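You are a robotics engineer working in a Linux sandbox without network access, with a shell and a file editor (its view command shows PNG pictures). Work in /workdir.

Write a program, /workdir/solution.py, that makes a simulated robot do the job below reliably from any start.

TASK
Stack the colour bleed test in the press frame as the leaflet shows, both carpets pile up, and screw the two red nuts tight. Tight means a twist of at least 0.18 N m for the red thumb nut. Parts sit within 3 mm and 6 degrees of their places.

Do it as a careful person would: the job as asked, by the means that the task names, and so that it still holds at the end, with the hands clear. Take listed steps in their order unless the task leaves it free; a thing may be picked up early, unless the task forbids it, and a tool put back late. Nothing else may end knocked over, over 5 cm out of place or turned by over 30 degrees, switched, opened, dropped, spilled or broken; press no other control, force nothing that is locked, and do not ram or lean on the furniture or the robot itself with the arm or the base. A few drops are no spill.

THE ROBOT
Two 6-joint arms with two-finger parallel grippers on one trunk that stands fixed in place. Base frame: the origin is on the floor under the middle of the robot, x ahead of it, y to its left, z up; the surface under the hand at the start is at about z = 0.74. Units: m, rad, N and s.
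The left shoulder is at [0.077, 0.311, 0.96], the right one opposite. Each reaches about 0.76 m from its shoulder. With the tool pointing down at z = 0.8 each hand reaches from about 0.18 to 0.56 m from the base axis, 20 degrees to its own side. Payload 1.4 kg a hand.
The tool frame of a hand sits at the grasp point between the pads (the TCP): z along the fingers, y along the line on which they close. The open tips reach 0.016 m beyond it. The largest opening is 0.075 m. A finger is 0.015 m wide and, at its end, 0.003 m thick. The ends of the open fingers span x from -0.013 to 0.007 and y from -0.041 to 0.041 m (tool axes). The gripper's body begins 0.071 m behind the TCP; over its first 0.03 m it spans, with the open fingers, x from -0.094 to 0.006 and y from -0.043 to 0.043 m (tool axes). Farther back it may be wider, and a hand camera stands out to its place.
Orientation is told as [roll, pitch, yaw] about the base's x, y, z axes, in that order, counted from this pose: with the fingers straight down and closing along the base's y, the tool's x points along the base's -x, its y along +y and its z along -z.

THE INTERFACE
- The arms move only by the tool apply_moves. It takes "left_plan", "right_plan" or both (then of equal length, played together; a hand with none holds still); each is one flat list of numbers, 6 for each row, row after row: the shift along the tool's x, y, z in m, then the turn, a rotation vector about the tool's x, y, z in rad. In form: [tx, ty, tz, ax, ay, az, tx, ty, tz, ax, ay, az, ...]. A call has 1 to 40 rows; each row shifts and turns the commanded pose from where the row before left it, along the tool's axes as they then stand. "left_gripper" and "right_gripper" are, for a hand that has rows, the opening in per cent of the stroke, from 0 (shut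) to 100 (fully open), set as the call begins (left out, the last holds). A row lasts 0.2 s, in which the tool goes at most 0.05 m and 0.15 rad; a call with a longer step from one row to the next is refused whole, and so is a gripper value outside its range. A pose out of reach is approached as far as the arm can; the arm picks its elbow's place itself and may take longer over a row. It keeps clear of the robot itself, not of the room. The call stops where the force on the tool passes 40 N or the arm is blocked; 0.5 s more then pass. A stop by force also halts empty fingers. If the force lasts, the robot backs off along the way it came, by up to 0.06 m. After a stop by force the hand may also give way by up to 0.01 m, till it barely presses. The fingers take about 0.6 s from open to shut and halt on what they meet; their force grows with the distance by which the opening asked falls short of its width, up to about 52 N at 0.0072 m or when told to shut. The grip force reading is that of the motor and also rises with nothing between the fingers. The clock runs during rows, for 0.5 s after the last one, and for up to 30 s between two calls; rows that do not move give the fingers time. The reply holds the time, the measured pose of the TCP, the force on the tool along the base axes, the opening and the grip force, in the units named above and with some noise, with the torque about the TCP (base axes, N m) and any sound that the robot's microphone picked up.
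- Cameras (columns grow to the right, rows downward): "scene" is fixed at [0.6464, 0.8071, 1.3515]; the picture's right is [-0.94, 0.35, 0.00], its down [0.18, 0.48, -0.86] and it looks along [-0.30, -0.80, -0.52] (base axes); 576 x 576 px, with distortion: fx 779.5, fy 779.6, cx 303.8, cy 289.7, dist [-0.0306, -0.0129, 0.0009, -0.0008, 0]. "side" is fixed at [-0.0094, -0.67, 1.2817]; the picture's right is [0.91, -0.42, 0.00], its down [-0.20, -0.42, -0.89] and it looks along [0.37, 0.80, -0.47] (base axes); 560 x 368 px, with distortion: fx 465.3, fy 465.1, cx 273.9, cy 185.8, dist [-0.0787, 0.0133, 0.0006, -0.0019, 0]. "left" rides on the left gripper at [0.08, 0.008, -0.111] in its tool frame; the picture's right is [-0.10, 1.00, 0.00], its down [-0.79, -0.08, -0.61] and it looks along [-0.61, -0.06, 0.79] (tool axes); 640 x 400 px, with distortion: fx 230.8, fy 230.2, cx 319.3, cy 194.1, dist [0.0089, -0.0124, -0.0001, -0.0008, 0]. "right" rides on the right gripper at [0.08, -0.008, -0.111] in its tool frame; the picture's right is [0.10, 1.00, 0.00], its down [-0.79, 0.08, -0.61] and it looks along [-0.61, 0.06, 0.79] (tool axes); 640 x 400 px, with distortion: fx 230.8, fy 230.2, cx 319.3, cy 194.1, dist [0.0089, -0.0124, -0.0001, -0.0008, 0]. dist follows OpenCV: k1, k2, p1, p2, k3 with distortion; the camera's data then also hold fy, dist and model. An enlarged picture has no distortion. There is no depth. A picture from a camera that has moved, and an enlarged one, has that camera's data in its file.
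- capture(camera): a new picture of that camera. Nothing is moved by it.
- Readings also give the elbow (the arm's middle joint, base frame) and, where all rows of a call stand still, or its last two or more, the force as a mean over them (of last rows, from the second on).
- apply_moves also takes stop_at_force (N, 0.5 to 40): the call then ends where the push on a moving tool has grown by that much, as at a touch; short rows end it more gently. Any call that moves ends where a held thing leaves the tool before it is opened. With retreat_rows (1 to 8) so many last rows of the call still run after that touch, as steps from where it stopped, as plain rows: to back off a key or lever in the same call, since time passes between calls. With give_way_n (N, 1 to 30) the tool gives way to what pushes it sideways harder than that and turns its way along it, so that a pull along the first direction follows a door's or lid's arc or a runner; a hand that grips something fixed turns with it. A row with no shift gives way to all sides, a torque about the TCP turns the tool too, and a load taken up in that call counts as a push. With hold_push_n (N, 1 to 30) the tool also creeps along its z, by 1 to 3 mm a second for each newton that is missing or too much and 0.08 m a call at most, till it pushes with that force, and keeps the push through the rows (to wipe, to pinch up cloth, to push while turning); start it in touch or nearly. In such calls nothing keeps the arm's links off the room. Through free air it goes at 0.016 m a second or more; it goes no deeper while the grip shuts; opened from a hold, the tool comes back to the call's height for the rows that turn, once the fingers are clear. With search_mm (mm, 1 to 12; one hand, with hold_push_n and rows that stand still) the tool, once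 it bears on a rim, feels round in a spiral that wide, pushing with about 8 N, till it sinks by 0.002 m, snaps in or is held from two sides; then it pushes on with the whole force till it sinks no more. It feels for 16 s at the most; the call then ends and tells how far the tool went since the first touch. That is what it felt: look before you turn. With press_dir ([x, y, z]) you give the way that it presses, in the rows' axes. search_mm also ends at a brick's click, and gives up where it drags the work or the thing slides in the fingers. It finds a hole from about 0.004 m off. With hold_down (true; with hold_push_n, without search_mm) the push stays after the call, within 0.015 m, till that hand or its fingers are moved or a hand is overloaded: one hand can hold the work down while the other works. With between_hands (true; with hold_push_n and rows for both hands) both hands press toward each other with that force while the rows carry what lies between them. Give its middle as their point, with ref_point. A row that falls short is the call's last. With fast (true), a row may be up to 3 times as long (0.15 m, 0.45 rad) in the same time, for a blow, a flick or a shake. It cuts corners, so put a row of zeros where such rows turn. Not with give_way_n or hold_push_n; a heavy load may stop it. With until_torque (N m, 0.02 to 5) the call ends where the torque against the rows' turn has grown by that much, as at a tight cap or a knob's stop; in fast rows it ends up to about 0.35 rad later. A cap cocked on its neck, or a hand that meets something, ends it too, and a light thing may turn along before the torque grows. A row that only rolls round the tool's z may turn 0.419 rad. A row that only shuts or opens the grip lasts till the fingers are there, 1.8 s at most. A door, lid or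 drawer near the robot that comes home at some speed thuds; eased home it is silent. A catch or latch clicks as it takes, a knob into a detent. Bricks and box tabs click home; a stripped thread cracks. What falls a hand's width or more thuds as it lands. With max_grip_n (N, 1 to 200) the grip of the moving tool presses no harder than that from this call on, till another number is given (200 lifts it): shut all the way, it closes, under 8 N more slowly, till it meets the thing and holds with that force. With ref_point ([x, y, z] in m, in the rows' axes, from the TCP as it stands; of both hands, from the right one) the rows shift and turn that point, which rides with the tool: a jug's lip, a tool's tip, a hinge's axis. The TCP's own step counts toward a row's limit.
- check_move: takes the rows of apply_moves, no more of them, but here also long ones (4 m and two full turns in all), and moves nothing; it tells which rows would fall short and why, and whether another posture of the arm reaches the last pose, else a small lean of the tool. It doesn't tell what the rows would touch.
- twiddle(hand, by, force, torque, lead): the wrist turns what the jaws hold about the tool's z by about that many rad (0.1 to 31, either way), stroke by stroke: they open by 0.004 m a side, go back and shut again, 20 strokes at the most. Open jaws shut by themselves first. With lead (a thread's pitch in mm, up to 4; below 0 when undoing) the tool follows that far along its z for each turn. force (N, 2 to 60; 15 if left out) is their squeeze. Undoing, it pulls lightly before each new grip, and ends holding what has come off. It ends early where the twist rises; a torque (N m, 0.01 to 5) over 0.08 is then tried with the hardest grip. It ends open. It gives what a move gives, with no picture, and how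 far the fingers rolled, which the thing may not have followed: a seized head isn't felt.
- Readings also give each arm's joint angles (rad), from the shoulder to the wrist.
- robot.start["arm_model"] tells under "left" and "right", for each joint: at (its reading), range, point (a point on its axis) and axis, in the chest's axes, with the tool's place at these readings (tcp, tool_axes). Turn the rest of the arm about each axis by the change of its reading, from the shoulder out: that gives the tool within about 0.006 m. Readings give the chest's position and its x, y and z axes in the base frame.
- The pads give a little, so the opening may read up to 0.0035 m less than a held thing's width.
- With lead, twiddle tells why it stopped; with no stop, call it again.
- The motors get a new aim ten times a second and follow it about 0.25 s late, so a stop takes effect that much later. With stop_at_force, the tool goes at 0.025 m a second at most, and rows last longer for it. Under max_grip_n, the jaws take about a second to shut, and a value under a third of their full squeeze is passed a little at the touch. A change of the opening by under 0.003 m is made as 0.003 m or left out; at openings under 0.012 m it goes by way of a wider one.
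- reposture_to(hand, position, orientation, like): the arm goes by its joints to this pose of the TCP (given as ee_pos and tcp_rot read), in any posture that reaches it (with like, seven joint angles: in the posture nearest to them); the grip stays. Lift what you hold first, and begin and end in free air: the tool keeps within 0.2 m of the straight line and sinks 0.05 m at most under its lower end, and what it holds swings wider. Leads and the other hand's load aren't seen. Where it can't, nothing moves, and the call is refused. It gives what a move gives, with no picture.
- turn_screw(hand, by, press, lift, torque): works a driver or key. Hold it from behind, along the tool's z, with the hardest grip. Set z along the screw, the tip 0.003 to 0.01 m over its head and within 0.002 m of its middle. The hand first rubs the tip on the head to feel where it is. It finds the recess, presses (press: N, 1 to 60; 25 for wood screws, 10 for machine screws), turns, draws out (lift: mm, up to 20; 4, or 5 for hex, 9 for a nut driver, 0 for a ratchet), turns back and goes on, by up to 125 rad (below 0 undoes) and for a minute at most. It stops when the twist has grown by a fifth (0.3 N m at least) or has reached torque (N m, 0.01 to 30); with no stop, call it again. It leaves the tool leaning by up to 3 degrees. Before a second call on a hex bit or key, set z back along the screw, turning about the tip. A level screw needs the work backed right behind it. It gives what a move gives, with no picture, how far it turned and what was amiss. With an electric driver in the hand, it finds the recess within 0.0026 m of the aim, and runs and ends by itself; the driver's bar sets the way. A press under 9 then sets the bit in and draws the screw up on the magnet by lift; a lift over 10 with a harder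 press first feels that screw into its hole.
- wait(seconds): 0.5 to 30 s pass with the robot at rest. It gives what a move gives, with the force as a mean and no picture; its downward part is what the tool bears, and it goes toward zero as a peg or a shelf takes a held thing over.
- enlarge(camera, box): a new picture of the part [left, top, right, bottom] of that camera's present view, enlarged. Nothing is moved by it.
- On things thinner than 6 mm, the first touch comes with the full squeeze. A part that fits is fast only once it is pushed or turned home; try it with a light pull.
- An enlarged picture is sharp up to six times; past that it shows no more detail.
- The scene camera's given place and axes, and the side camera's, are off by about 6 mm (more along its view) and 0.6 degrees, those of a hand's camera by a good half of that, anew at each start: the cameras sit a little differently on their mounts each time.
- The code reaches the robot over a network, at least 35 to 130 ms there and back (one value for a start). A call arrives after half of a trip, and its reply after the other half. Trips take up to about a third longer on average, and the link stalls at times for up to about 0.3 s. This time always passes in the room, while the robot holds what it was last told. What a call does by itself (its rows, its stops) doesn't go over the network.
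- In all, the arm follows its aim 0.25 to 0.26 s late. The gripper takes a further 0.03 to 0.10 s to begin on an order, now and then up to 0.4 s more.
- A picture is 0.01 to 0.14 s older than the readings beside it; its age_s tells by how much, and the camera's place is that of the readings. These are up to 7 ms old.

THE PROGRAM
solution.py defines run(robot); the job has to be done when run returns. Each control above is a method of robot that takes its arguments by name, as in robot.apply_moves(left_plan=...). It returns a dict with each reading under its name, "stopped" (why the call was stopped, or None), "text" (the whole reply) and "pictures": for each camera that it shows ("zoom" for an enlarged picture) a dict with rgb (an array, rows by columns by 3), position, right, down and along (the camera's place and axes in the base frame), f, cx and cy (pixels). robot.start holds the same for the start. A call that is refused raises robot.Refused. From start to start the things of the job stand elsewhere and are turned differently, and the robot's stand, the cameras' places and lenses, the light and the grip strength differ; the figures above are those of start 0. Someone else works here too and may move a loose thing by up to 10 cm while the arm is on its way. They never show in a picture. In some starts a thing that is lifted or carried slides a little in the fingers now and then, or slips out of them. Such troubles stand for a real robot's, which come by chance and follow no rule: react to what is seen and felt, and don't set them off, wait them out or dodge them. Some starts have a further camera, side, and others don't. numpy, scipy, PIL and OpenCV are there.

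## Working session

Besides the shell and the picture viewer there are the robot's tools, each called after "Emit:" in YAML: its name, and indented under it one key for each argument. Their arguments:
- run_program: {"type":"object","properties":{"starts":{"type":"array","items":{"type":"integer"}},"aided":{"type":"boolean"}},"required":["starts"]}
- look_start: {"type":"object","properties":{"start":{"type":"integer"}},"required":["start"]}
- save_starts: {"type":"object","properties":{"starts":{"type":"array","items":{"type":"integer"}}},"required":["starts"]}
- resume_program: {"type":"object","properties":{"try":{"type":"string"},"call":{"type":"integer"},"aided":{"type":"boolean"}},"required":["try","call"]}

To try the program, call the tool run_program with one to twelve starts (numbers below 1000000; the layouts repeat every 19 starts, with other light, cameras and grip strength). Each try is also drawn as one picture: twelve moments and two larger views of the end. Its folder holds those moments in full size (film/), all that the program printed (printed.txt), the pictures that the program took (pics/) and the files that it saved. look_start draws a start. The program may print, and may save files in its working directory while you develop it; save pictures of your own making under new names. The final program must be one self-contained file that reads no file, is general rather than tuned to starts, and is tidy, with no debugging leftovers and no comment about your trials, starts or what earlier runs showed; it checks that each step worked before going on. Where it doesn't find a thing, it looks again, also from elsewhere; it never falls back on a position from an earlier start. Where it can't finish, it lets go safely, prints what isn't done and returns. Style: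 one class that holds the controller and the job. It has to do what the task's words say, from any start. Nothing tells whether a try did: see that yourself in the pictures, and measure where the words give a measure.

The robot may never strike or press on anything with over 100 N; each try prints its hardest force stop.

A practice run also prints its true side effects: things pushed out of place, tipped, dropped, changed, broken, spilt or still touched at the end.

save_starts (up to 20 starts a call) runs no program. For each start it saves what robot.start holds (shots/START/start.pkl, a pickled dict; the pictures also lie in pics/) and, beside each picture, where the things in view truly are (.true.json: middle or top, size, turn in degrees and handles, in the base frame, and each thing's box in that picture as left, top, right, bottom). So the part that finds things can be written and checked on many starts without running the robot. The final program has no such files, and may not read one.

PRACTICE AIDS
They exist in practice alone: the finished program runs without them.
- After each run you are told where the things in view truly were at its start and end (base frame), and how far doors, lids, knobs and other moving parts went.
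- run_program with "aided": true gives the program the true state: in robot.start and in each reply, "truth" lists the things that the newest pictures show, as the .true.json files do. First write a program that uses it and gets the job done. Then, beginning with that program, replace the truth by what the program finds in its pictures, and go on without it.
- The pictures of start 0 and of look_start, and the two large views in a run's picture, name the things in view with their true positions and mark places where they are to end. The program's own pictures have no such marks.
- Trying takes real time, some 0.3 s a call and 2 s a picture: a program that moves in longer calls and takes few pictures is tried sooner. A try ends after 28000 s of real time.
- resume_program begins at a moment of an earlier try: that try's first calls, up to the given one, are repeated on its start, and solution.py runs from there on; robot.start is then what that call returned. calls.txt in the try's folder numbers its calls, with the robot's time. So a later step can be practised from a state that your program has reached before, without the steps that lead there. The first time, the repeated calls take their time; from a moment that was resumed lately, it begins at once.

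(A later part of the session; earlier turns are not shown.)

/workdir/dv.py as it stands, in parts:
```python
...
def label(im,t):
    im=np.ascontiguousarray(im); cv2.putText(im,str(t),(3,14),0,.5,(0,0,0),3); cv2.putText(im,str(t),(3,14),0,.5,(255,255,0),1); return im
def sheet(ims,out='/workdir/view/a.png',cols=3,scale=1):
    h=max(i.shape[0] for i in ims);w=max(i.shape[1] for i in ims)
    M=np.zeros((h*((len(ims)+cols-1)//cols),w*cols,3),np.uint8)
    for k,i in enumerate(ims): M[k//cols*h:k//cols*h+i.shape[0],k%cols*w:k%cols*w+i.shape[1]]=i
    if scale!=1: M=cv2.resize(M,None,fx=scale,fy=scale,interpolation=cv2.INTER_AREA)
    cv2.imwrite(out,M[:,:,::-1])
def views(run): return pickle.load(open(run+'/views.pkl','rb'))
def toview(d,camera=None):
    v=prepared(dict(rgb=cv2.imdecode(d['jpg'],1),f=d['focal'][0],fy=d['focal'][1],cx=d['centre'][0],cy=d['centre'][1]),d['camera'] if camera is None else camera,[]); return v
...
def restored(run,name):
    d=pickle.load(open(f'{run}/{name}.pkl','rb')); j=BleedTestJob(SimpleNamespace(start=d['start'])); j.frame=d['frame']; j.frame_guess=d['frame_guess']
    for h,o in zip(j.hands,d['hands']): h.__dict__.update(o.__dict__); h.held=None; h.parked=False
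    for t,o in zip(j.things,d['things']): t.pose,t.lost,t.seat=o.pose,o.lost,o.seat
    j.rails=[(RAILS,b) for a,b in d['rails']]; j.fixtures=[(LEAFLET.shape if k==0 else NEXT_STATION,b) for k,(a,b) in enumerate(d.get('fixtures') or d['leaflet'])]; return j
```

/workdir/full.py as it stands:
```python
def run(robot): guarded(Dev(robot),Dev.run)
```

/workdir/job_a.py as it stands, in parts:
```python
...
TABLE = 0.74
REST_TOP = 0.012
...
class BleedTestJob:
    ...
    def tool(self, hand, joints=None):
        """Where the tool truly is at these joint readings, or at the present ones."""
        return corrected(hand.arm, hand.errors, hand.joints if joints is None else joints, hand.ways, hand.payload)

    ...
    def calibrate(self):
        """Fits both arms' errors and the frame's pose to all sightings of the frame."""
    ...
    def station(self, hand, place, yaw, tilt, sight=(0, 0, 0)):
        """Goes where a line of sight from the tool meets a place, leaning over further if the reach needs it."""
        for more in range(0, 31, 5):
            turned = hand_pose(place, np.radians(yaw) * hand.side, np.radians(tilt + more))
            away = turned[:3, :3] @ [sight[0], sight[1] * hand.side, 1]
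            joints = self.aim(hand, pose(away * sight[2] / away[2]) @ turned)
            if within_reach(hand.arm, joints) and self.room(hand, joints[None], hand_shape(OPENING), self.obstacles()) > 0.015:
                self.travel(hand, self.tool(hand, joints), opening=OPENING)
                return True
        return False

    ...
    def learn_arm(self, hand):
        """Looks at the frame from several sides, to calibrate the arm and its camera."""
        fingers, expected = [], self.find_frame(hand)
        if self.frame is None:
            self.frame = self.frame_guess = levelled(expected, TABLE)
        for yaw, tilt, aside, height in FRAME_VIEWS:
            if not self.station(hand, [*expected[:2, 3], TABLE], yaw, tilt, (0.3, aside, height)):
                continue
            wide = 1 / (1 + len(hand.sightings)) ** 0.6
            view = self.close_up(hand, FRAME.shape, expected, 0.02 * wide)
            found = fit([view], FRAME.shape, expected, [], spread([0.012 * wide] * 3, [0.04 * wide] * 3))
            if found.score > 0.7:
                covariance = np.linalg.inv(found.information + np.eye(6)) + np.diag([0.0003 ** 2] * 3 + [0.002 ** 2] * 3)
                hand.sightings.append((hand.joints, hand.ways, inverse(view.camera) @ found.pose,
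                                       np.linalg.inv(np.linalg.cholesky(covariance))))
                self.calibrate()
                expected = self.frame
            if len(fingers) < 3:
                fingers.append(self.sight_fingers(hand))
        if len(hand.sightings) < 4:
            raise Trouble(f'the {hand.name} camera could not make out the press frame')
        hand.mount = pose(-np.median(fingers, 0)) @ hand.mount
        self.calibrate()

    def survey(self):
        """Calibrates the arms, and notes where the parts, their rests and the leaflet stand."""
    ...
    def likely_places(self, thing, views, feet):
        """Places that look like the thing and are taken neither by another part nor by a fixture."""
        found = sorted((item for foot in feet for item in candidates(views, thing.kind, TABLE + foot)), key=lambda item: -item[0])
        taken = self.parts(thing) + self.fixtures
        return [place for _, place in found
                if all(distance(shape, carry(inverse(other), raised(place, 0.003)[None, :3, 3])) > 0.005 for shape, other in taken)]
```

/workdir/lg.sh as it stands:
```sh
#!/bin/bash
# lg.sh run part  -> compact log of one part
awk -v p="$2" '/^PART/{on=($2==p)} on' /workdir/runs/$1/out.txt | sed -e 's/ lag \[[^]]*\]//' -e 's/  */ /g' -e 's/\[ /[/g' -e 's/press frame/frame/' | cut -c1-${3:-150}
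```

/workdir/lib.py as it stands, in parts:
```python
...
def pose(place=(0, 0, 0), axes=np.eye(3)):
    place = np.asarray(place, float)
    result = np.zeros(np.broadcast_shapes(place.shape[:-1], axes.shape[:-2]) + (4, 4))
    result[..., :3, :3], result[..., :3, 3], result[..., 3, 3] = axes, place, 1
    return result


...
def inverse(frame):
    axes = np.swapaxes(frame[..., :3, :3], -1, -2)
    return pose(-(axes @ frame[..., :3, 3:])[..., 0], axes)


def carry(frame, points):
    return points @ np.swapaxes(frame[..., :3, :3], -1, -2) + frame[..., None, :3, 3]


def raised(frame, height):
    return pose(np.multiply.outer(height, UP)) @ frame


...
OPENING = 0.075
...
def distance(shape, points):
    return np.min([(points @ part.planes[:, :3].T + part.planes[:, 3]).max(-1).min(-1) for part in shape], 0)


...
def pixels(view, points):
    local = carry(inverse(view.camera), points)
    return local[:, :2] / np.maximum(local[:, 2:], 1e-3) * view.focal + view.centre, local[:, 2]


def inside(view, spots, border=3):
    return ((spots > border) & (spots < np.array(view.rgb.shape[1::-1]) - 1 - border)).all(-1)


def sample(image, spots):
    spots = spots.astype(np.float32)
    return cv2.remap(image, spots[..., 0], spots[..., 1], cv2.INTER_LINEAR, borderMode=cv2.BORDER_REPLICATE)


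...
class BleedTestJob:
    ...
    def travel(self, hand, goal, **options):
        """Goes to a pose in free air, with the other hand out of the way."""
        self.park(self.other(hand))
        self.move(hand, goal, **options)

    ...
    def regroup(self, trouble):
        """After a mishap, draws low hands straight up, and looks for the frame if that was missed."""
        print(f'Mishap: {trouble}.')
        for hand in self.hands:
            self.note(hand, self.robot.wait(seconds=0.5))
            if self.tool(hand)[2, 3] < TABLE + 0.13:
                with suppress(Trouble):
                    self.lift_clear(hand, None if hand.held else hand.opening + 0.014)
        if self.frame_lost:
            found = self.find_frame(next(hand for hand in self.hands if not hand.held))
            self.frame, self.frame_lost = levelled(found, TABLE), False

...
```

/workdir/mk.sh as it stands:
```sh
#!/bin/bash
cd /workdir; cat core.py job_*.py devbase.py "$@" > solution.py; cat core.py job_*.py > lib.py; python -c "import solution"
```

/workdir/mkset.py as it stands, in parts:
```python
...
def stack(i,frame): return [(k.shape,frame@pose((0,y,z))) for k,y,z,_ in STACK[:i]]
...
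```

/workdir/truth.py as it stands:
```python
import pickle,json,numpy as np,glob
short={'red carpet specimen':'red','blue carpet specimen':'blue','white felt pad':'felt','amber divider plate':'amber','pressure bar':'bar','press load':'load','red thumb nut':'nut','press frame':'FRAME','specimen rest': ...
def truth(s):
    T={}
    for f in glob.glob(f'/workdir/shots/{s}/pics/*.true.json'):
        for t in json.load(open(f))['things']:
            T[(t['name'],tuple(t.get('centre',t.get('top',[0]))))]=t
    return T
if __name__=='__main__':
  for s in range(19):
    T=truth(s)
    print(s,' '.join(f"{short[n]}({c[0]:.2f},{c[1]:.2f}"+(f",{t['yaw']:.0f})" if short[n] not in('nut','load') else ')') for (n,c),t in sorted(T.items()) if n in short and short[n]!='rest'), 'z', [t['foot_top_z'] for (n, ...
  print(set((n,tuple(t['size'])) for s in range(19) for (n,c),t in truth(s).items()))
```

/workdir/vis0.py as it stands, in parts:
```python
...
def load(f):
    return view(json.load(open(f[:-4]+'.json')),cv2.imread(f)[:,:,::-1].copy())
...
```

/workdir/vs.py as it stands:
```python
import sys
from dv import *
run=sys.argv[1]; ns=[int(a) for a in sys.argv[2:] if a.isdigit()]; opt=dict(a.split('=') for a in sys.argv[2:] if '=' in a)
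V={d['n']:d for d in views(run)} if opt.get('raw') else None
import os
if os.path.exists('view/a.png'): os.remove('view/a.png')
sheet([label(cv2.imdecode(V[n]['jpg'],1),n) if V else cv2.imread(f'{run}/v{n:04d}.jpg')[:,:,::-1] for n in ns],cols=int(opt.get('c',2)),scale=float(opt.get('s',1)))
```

```bash
cd /workdir; cat > t43.py <<'E'
from dv import *
for run,hn,ns in (('031_start1025','right',(212,216,217,218,223,224)),('030_start0','left',(25,26,27)),('030_start12','right',(51,52,53))):
    L=pickle.load(open('runs/'+run+'/log.pkl','rb'))
    for i in ns:
        n,k,r=L[i-1]; print(run,i,n,r.get(hn+'_force'),r.get(hn+'_moment'),r.get(hn+'_joint angles'))
E
python t43.py | cut -c1-200; cat runs/031_start1025/printed.txt | tail -12
```

```text
031_start1025 212 apply_moves [2.7, 1.8, 0.6] [-0.03, 0.0, -0.02] [0.668, 0.948, 0.0, 0.611, 1.311, 1.529, 0.056]
031_start1025 216 apply_moves [4.8, 4.1, 1.3] [0.26, -0.29, -0.01] [0.646, 0.97, 0.0, 0.567, 1.34, 1.696, 1.33]
031_start1025 217 wait [1.9, 1.2, -0.8] [0.23, -0.37, 0.04] [0.648, 0.972, 0.0, 0.574, 1.34, 1.695, 1.33]
031_start1025 218 wait [1.7, 1.8, -0.9] [0.28, -0.33, 0.04] [0.648, 0.972, 0.0, 0.574, 1.34, 1.695, 1.33]
031_start1025 223 apply_moves [-4.6, -3.0, -2.6] [0.32, -0.38, 0.03] [0.654, 0.967, 0.0, 0.569, 1.34, 1.691, 1.328]
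031_start1025 224 wait [0.9, 0.9, -1.0] [0.31, -0.36, 0.0] [0.651, 0.967, 0.0, 0.571, 1.34, 1.691, 1.328]
030_start0 25 enlarge None None None
030_start0 26 apply_moves [-7.4, 6.0, -2.3] [-0.1, -0.18, 0.01] [0.721, 1.077, 0.0, 0.579, 1.391, 1.543, 0.037]
030_start0 27 wait [-4.8, 3.8, -2.3] [-0.08, -0.15, 0.03] [0.723, 1.075, 0.0, 0.585, 1.391, 1.545, 0.037]
030_start12 51 capture None None None
030_start12 52 apply_moves [-7.1, -6.1, -2.6] [0.15, -0.26, 0.01] [0.609, 0.998, 0.0, 0.6, 1.401, 1.614, 0.606]
030_start12 53 wait [-4.2, -3.5, -2.0] [0.17, -0.22, 0.04] [0.609, 0.997, 0.0, 0.602, 1.401, 1.614, 0.606]
Mishap: the amber plate slipped out of the fingers.
Mishap: no hand can bring the amber plate to its place.
Mishap: the right hand was stopped on its way.
Mishap: the right hand was stopped on its way.
Mishap: the right hand was stopped on its way.
Mishap: the right hand was stopped on its way.
Mishap: the right hand was stopped on its way.
Mishap: the fingers did not close on the amber plate.
Not done: the amber plate is not in its place. Left to do: amber plate, blue carpet, white felt, pressure bar, press load, thumb nut, thumb nut, tightening the nuts.
```

```bash
cd /workdir; grep -h -E "REGROUP|left the tool" runs/023_*/out.txt runs/025_*/out.txt runs/030_*/out.txt | sed -e 's/[0-9]\+//g' | cut -c1-110 | sort | uniq -c | sort -rn | head -20; grep -l "left the tool" runs/*/out.txt; ls shots/0 shots/0/pics; python - <<'E'
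import json
d=json.load(open('/workdir/shots/3/pics/000_scene.true.json')); 
for t in (d if isinstance(d,list) else d.get('things',d))[:4]: print(t)
E
```

```text
     18   REGROUP  Trouble('the white felt does not go down into its place')
     16   REGROUP  Trouble('the right hand was stopped on its way')
     15   REGROUP  Trouble('the thumb nut is not where it was')
     13   REGROUP  Trouble('the pressure bar does not go down into its place')
     12   REGROUP  None
     10   REGROUP  Trouble('the white felt is not where it was')
      8   REGROUP  Trouble('no hand can bring the white felt to its place')
      8   REGROUP  Trouble('no hand can bring the red carpet to its place')
      7   REGROUP  Trouble('the left hand was stopped on its way')
      6   REGROUP  Trouble('the white felt does not lie right')
      6   REGROUP  Trouble('the press frame is not seen in its place')
      5   REGROUP  Trouble('no hand can bring the thumb nut to its place')
      3   REGROUP  Trouble('the white felt slipped out of the fingers')
      3   !!  apply_moves stopped in row  (left hand): the held thing left the tool; the commanded pose is now the mea
      2   REGROUP  Trouble('the fingers did not close on the white felt')
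      1   REGROUP  Trouble('the thumb nut does not go into its place')
      1   REGROUP  Trouble('the thumb nut does not go down into its place')
      1   REGROUP  Trouble('the red carpet does not go down into its place')
      1   REGROUP  Trouble('the pressure bar is not where it was')
      1   REGROUP  Trouble('the pressure bar is not seen in the fingers')
runs/023_start11/out.txt
runs/023_start9/out.txt
runs/031_start1012/out.txt
runs/031_start1018/out.txt
shots/0:
pics
start.pkl

shots/0/pics:
000_left.json
000_left.png
000_left.true.json
000_right.json
000_right.png
000_right.true.json
000_scene.json
000_scene.png
000_scene.true.json
000_side.json
000_side.png
000_side.true.json
{'name': 'red carpet specimen', 'centre': [0.34, 0.174, 0.757], 'size': [0.1, 0.044, 0.01], 'yaw': -99.0, 'tilt': 0, 'foot_top_z': [0.752, 0.762], 'box': [294, 198, 342, 238]}
{'name': 'white felt pad', 'centre': [0.413, 0.159, 0.755], 'size': [0.1, 0.044, 0.006], 'yaw': -98.0, 'tilt': 0, 'foot_top_z': [0.752, 0.758], 'box': [330, 212, 377, 254]}
{'name': 'amber divider plate', 'centre': [0.489, -0.254, 0.755], 'size': [0.1, 0.044, 0.006], 'yaw': -81.0, 'tilt': 0, 'foot_top_z': [0.752, 0.758], 'box': [288, 390, 333, 454]}
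{'name': 'blue carpet specimen', 'centre': [0.416, -0.269, 0.757], 'size': [0.1, 0.044, 0.01], 'yaw': -77.0, 'tilt': 0, 'foot_top_z': [0.752, 0.762], 'box': [238, 382, 281, 446]}
```

```bash
cd /workdir; cat > t44.py <<'E'
from dv import *
runs={}
for r in sorted(glob.glob('runs/03[01]_*')): runs[int(r.split('start')[1])%19]=r
print(sorted(runs)); ims=[]
for L in sorted(runs):
    r=runs[L]; j=restored(r,'survey'); P=j.fixtures[0][1]; best=None
    u,v=np.meshgrid(np.linspace(.23,-.23,420),np.linspace(1,0,300))
    pts=carry(P,np.stack([.193*v,u,.265*v],-1).reshape(-1,3))
    for d in views(r):
        if not d['full']: continue
        vw=toview(d); sp,dep=pixels(vw,pts); ok=(inside(vw,sp)&(dep>.05)); m=ok.mean()
        if best is None or m>best[0]: best=(m,vw,sp)
    im=sample(best[1].rgb,best[2].reshape(300,420,2)); ims.append(label(im,'%d %.2f'%(L,best[0])))
sheet(ims,cols=5,scale=.8)
E
python t44.py
```

```text
[0, 1, 2, 3, 4, 5, 6, 7, 8, 9, 10, 11, 12, 13, 14, 15, 16, 17, 18]
```

View /workdir/view/a.png

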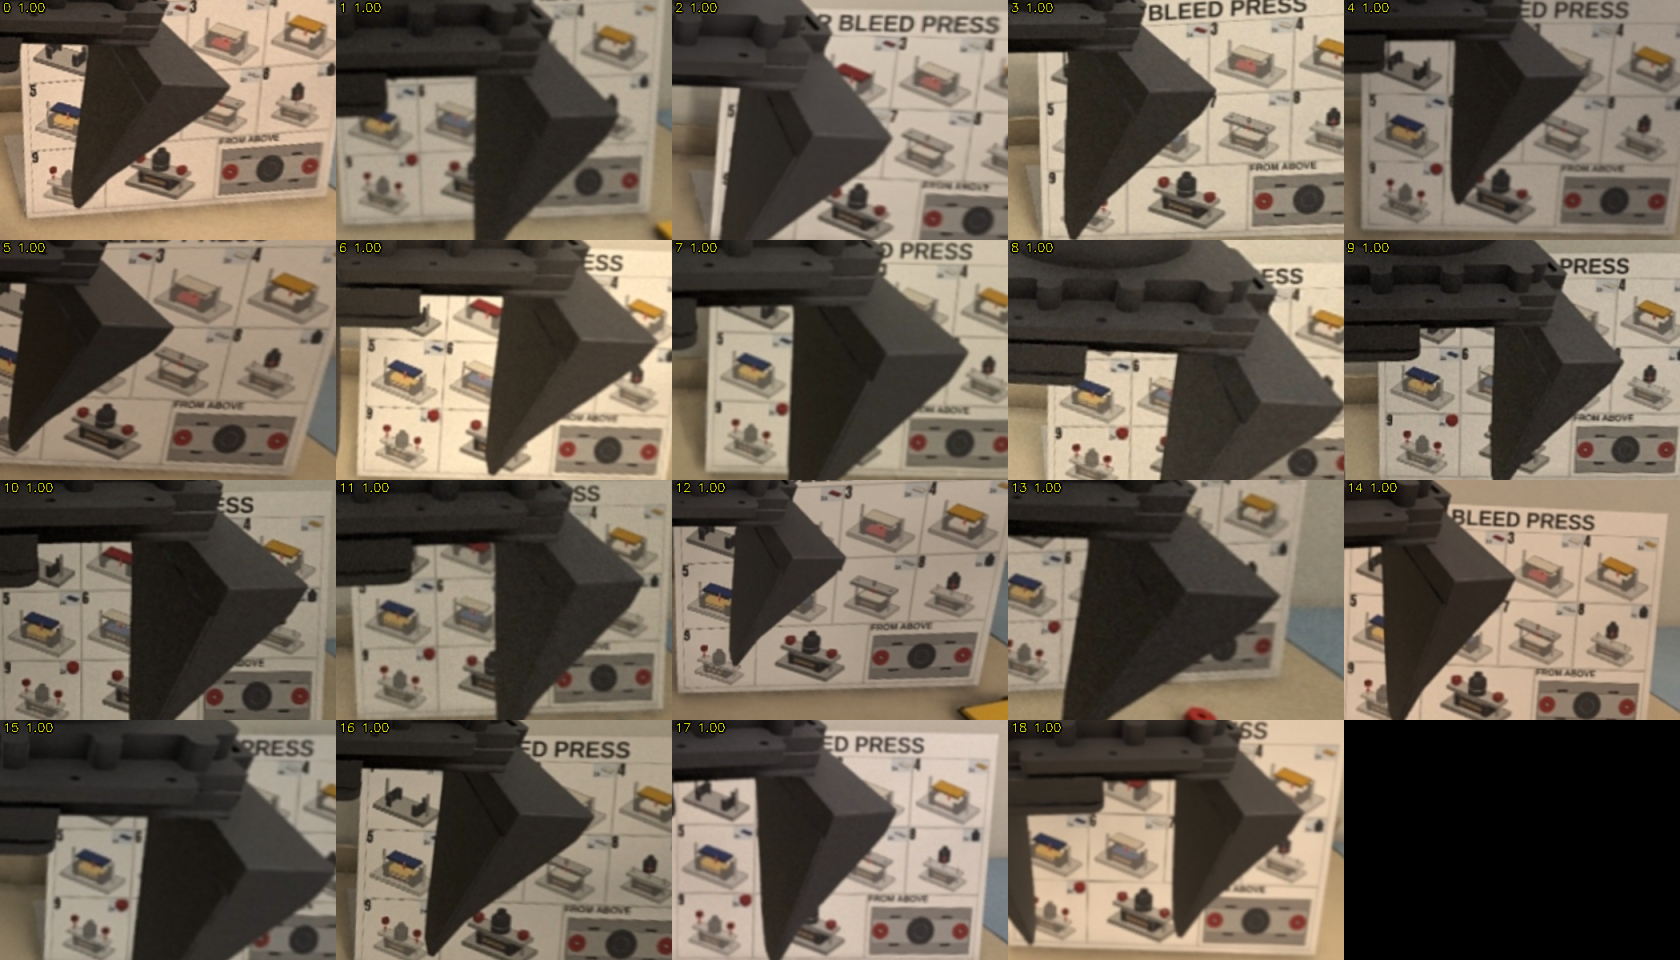

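```bash
cd /workdir; grep SURVEY runs/031_start1012/out.txt; ./lg.sh 031_start1012 4 170 | grep -v -E "^ (step|squeeze)" | awk '!/^ fit/ || $0 ~ /0\.[6-9][0-9] \[/' | head -40; python vs.py runs/031_start1012 347 352 403 407 raw=1 2>&1 | tail -1; python - <<'E'
import pickle
V=pickle.load(open('/workdir/runs/031_start1012/views.pkl','rb')); print([(d['n'],d['full']) for d in V if 335<d['n']<456])
E
```

```text
SURVEY 101 [ 0.3873 -0.0025  0.7426] [[0.217, 0.162], [0.292, 0.153], [0.496, -0.207], [0.421, -0.222], [0.367, 0.141], [0.238, -0.06], [0.322, -0.276], [0.46, 0.015], [0.334, -0.198]]
PART 4 white felt 320 443.1
 PICK left cost 1.4 yaw -100 tilt 19 shift [0. 0.0045 0.0149]
 DROP 334 white felt 19/29 [0.004 0.039 0.116]
 REGROUP 337 Trouble('the white felt slipped out of the fingers')
 fit [343, 346] white felt 0.64 [222, 212] [-0.3 4.4 -2.5 -0.1 0. -36.6]
 fit [343, 346] white felt 0.70 [225, 221] [-5.4 -0.1 8.7 -306.2 188.1 -43.5]
 fit [343, 346] white felt 0.70 [225, 221] [3.1 5.6 -2. -307.7 202.9 21.1]
 fit [343, 346] white felt 0.66 [159, 119] [-3. -2.3 -7. 40.2 43.7 7.3]
 fit [343, 346] white felt 0.69 [150, 112] [-2.9 -1.8 -7.2 101.7 50. 2.6]
 TRUTH FOUND white felt true [81. 95. 13.] -38.0 153 mine-true [3.6 1.2 -14.5] yaw -37.9 tilt 0.3
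 PICK left cost 1.5 yaw -34 tilt 10 shift [0. 0.0018 0.018 ]
 fit [349] white felt 0.65 [172] [-5. -4.4 8.5 -0. 0. -10.7]
 fit [353] white felt 0.63 [172] [-0.3 -0.7 0.2 -0. -0. -0.8]
 REGROUP 357 Trouble('the fingers did not close on the white felt')
 fit [365, 368] white felt 0.75 [111, 0] [-2.2 2.9 -5.9 -110.4 -41. 19.3]
 fit [365, 368] white felt 0.69 [142, 0] [-2.1 -5.1 -4.5 -6.3 2.1 -13.9]
 fit [368, 371] white felt 0.62 [0, 151] [-1.5 1.6 -5.3 -3.4 -54.6 -26.9]
 fit [368, 371] white felt 0.72 [0, 159] [-0.5 0.9 -3.7 -51.4 -59.4 30. ]
 fit [371, 375] white felt 0.84 [104, 140] [-3.2 -2. -9.4 -37.8 -59.7 -8.5]
 fit [375, 378] white felt 0.76 [139, 144] [-3.7 -4.3 -7.4 -82.1 7.4 -35.1]
 fit [378, 382] white felt 0.70 [143, 136] [-3.7 2.4 -5.9 -48.9 8.8 -10.4]
 fit [378, 382] white felt 0.68 [125, 99] [-3.5 -0.9 -9.4 37.9 24.3 -31.1]
 fit [382, 385] white felt 0.67 [107, 84] [-2.8 -3.1 -8.8 -54.1 -25.4 -30.3]
 fit [382, 385] white felt 0.65 [141, 107] [-4.6 2. -5.9 -70.2 11. -55.9]
 fit [385, 390] white felt 0.61 [148, 194] [-6.4 -5. -2.1 -8. -19.5 -50.1]
 fit [390, 393] white felt 0.69 [225, 200] [12.9 15.4 8.3 95. -71. -21.1]
 fit [390, 393] white felt 0.67 [200, 200] [10.6 13.2 5.2 100.8 -39.1 6.1]
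 fit [390, 393] white felt 0.66 [142, 145] [-3.5 -3.8 -5.1 -67.3 22.3 -5.9]
 fit [390, 393] white felt 0.72 [184, 187] [-3.9 -4.5 -3.5 0.6 47.5 -14.3]
 fit [393, 396] white felt 0.61 [200, 50] [11.2 12. 7.5 -45.4 16.8 -22.4]
 fit [393, 396] white felt 0.76 [196, 186] [-3.2 -6. -4. -56.5 -7.1 -18.2]
 fit [393, 396] white felt 0.74 [185, 171] [-3.1 -5.3 -4.6 32.2 -14.6 -15.8]
 fit [396, 399] white felt 0.81 [58, 28] [1.1 2.7 -13.8 -15. 5.9 11.7]
 fit [396, 399] white felt 0.80 [88, 47] [0.4 3.6 -12.5 25.7 -2.1 1.7]
 REGROUP 399 Trouble('the white felt is nowhere to be seen')
 fit [405, 409] white felt 0.81 [103, 0] [-3. 0.8 -8.2 -77.5 -28.6 1.4]
 fit [405, 409] white felt 0.75 [164, 2] [-2.3 6. -1.5 21.8 -14.8 -0.7]
 fit [409, 412] white felt 0.73 [0, 149] [-1.4 1.6 -5.4 -10.8 -31.1 -46.2]
 fit [409, 412] white felt 0.75 [0, 156] [-0.3 0.8 -3.5 -47. -73.4 39.1]
 fit [412, 415] white felt 0.83 [110, 136] [-3. -0.7 -8.8 -58.3 -61.5 -12.9]
KeyError: 347
[(343, True), (346, True), (349, False), (353, False), (365, True), (368, True), (371, True), (375, True), (378, True), (382, True), (385, True), (390, True), (393, True), (396, True), (399, True), (405, True), (409, True), (412, True), (415, True), (418, True), (421, True), (424, True), (428, True), (431, True), (434, True), (437, True), (440, False), (443, False), (452, False), (454, False)]
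```

```bash
cd /workdir; python vs.py runs/031_start1012 346 365 440 452 raw=1 s=.8
```

```text
(no output)
```

View /workdir/view/a.png

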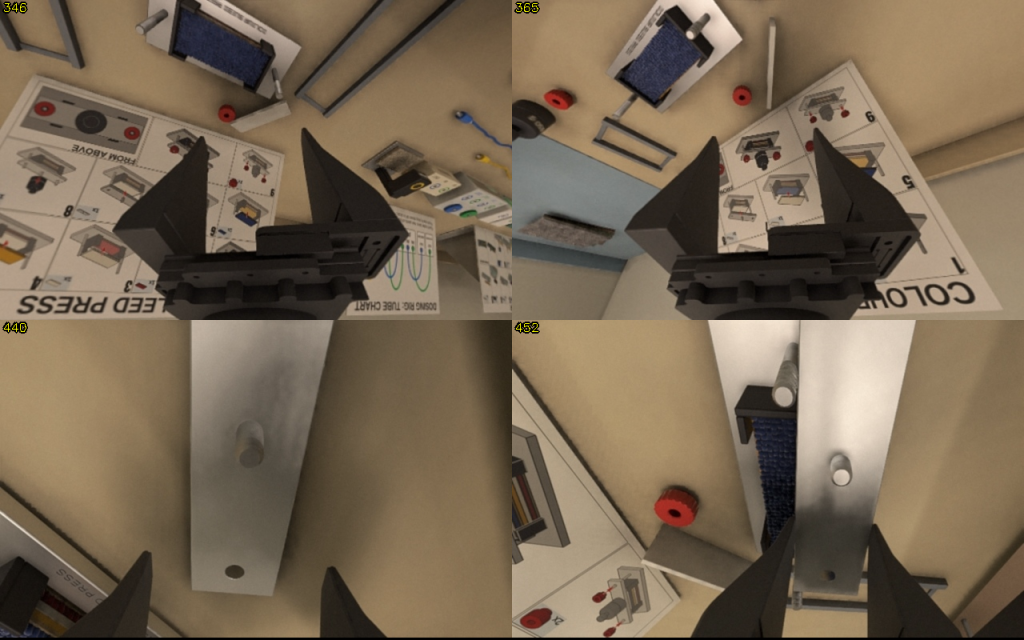

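```bash
cd /workdir; python - <<'E'
import re
p='job_a.py'; s=open(p).read()
s=s.replace("""                self.travel(hand, self.tool(hand, joints), opening=OPENING)
                return True
""","""                with suppress(Trouble):
                    self.travel(hand, self.tool(hand, joints), opening=OPENING)
                    return True
""")
s=s.replace("""        hand.mount = pose(-np.median(fingers, 0)) @ hand.mount
        self.calibrate()
""","""        hand.mount = pose(-np.median(fingers, 0)) @ hand.mount
        self.calibrate()
        hand.arm.limits[3, 1] -= max(0.0, hand.errors[3] + 0.06)  # the wrist meets its stop by its true angle
""")
s=s.replace("""        return [place for _, place in found
                if all(distance(shape, carry(inverse(other), raised(place, 0.003)[None, :3, 3])) > 0.005 for shape, other in taken)]
""","""        columns = (np.array([[*place[:2, 3], TABLE + height] for height in (0.003, REST_TOP + 0.003)]) for _, place in found)
        return [place for (_, place), column in zip(found, columns)
                if all(distance(shape, carry(inverse(other), column)) > 0.005 for shape, other in taken)]
""")
open(p,'w').write(s)
E
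./mk.sh full.py; python -c "print([(n,n%19) for n in range(2014,2033)])"
```

```text
[(2014, 0), (2015, 1), (2016, 2), (2017, 3), (2018, 4), (2019, 5), (2020, 6), (2021, 7), (2022, 8), (2023, 9), (2024, 10), (2025, 11), (2026, 12), (2027, 13), (2028, 14), (2029, 15), (2030, 16), (2031, 17), (2032, 18)]
```

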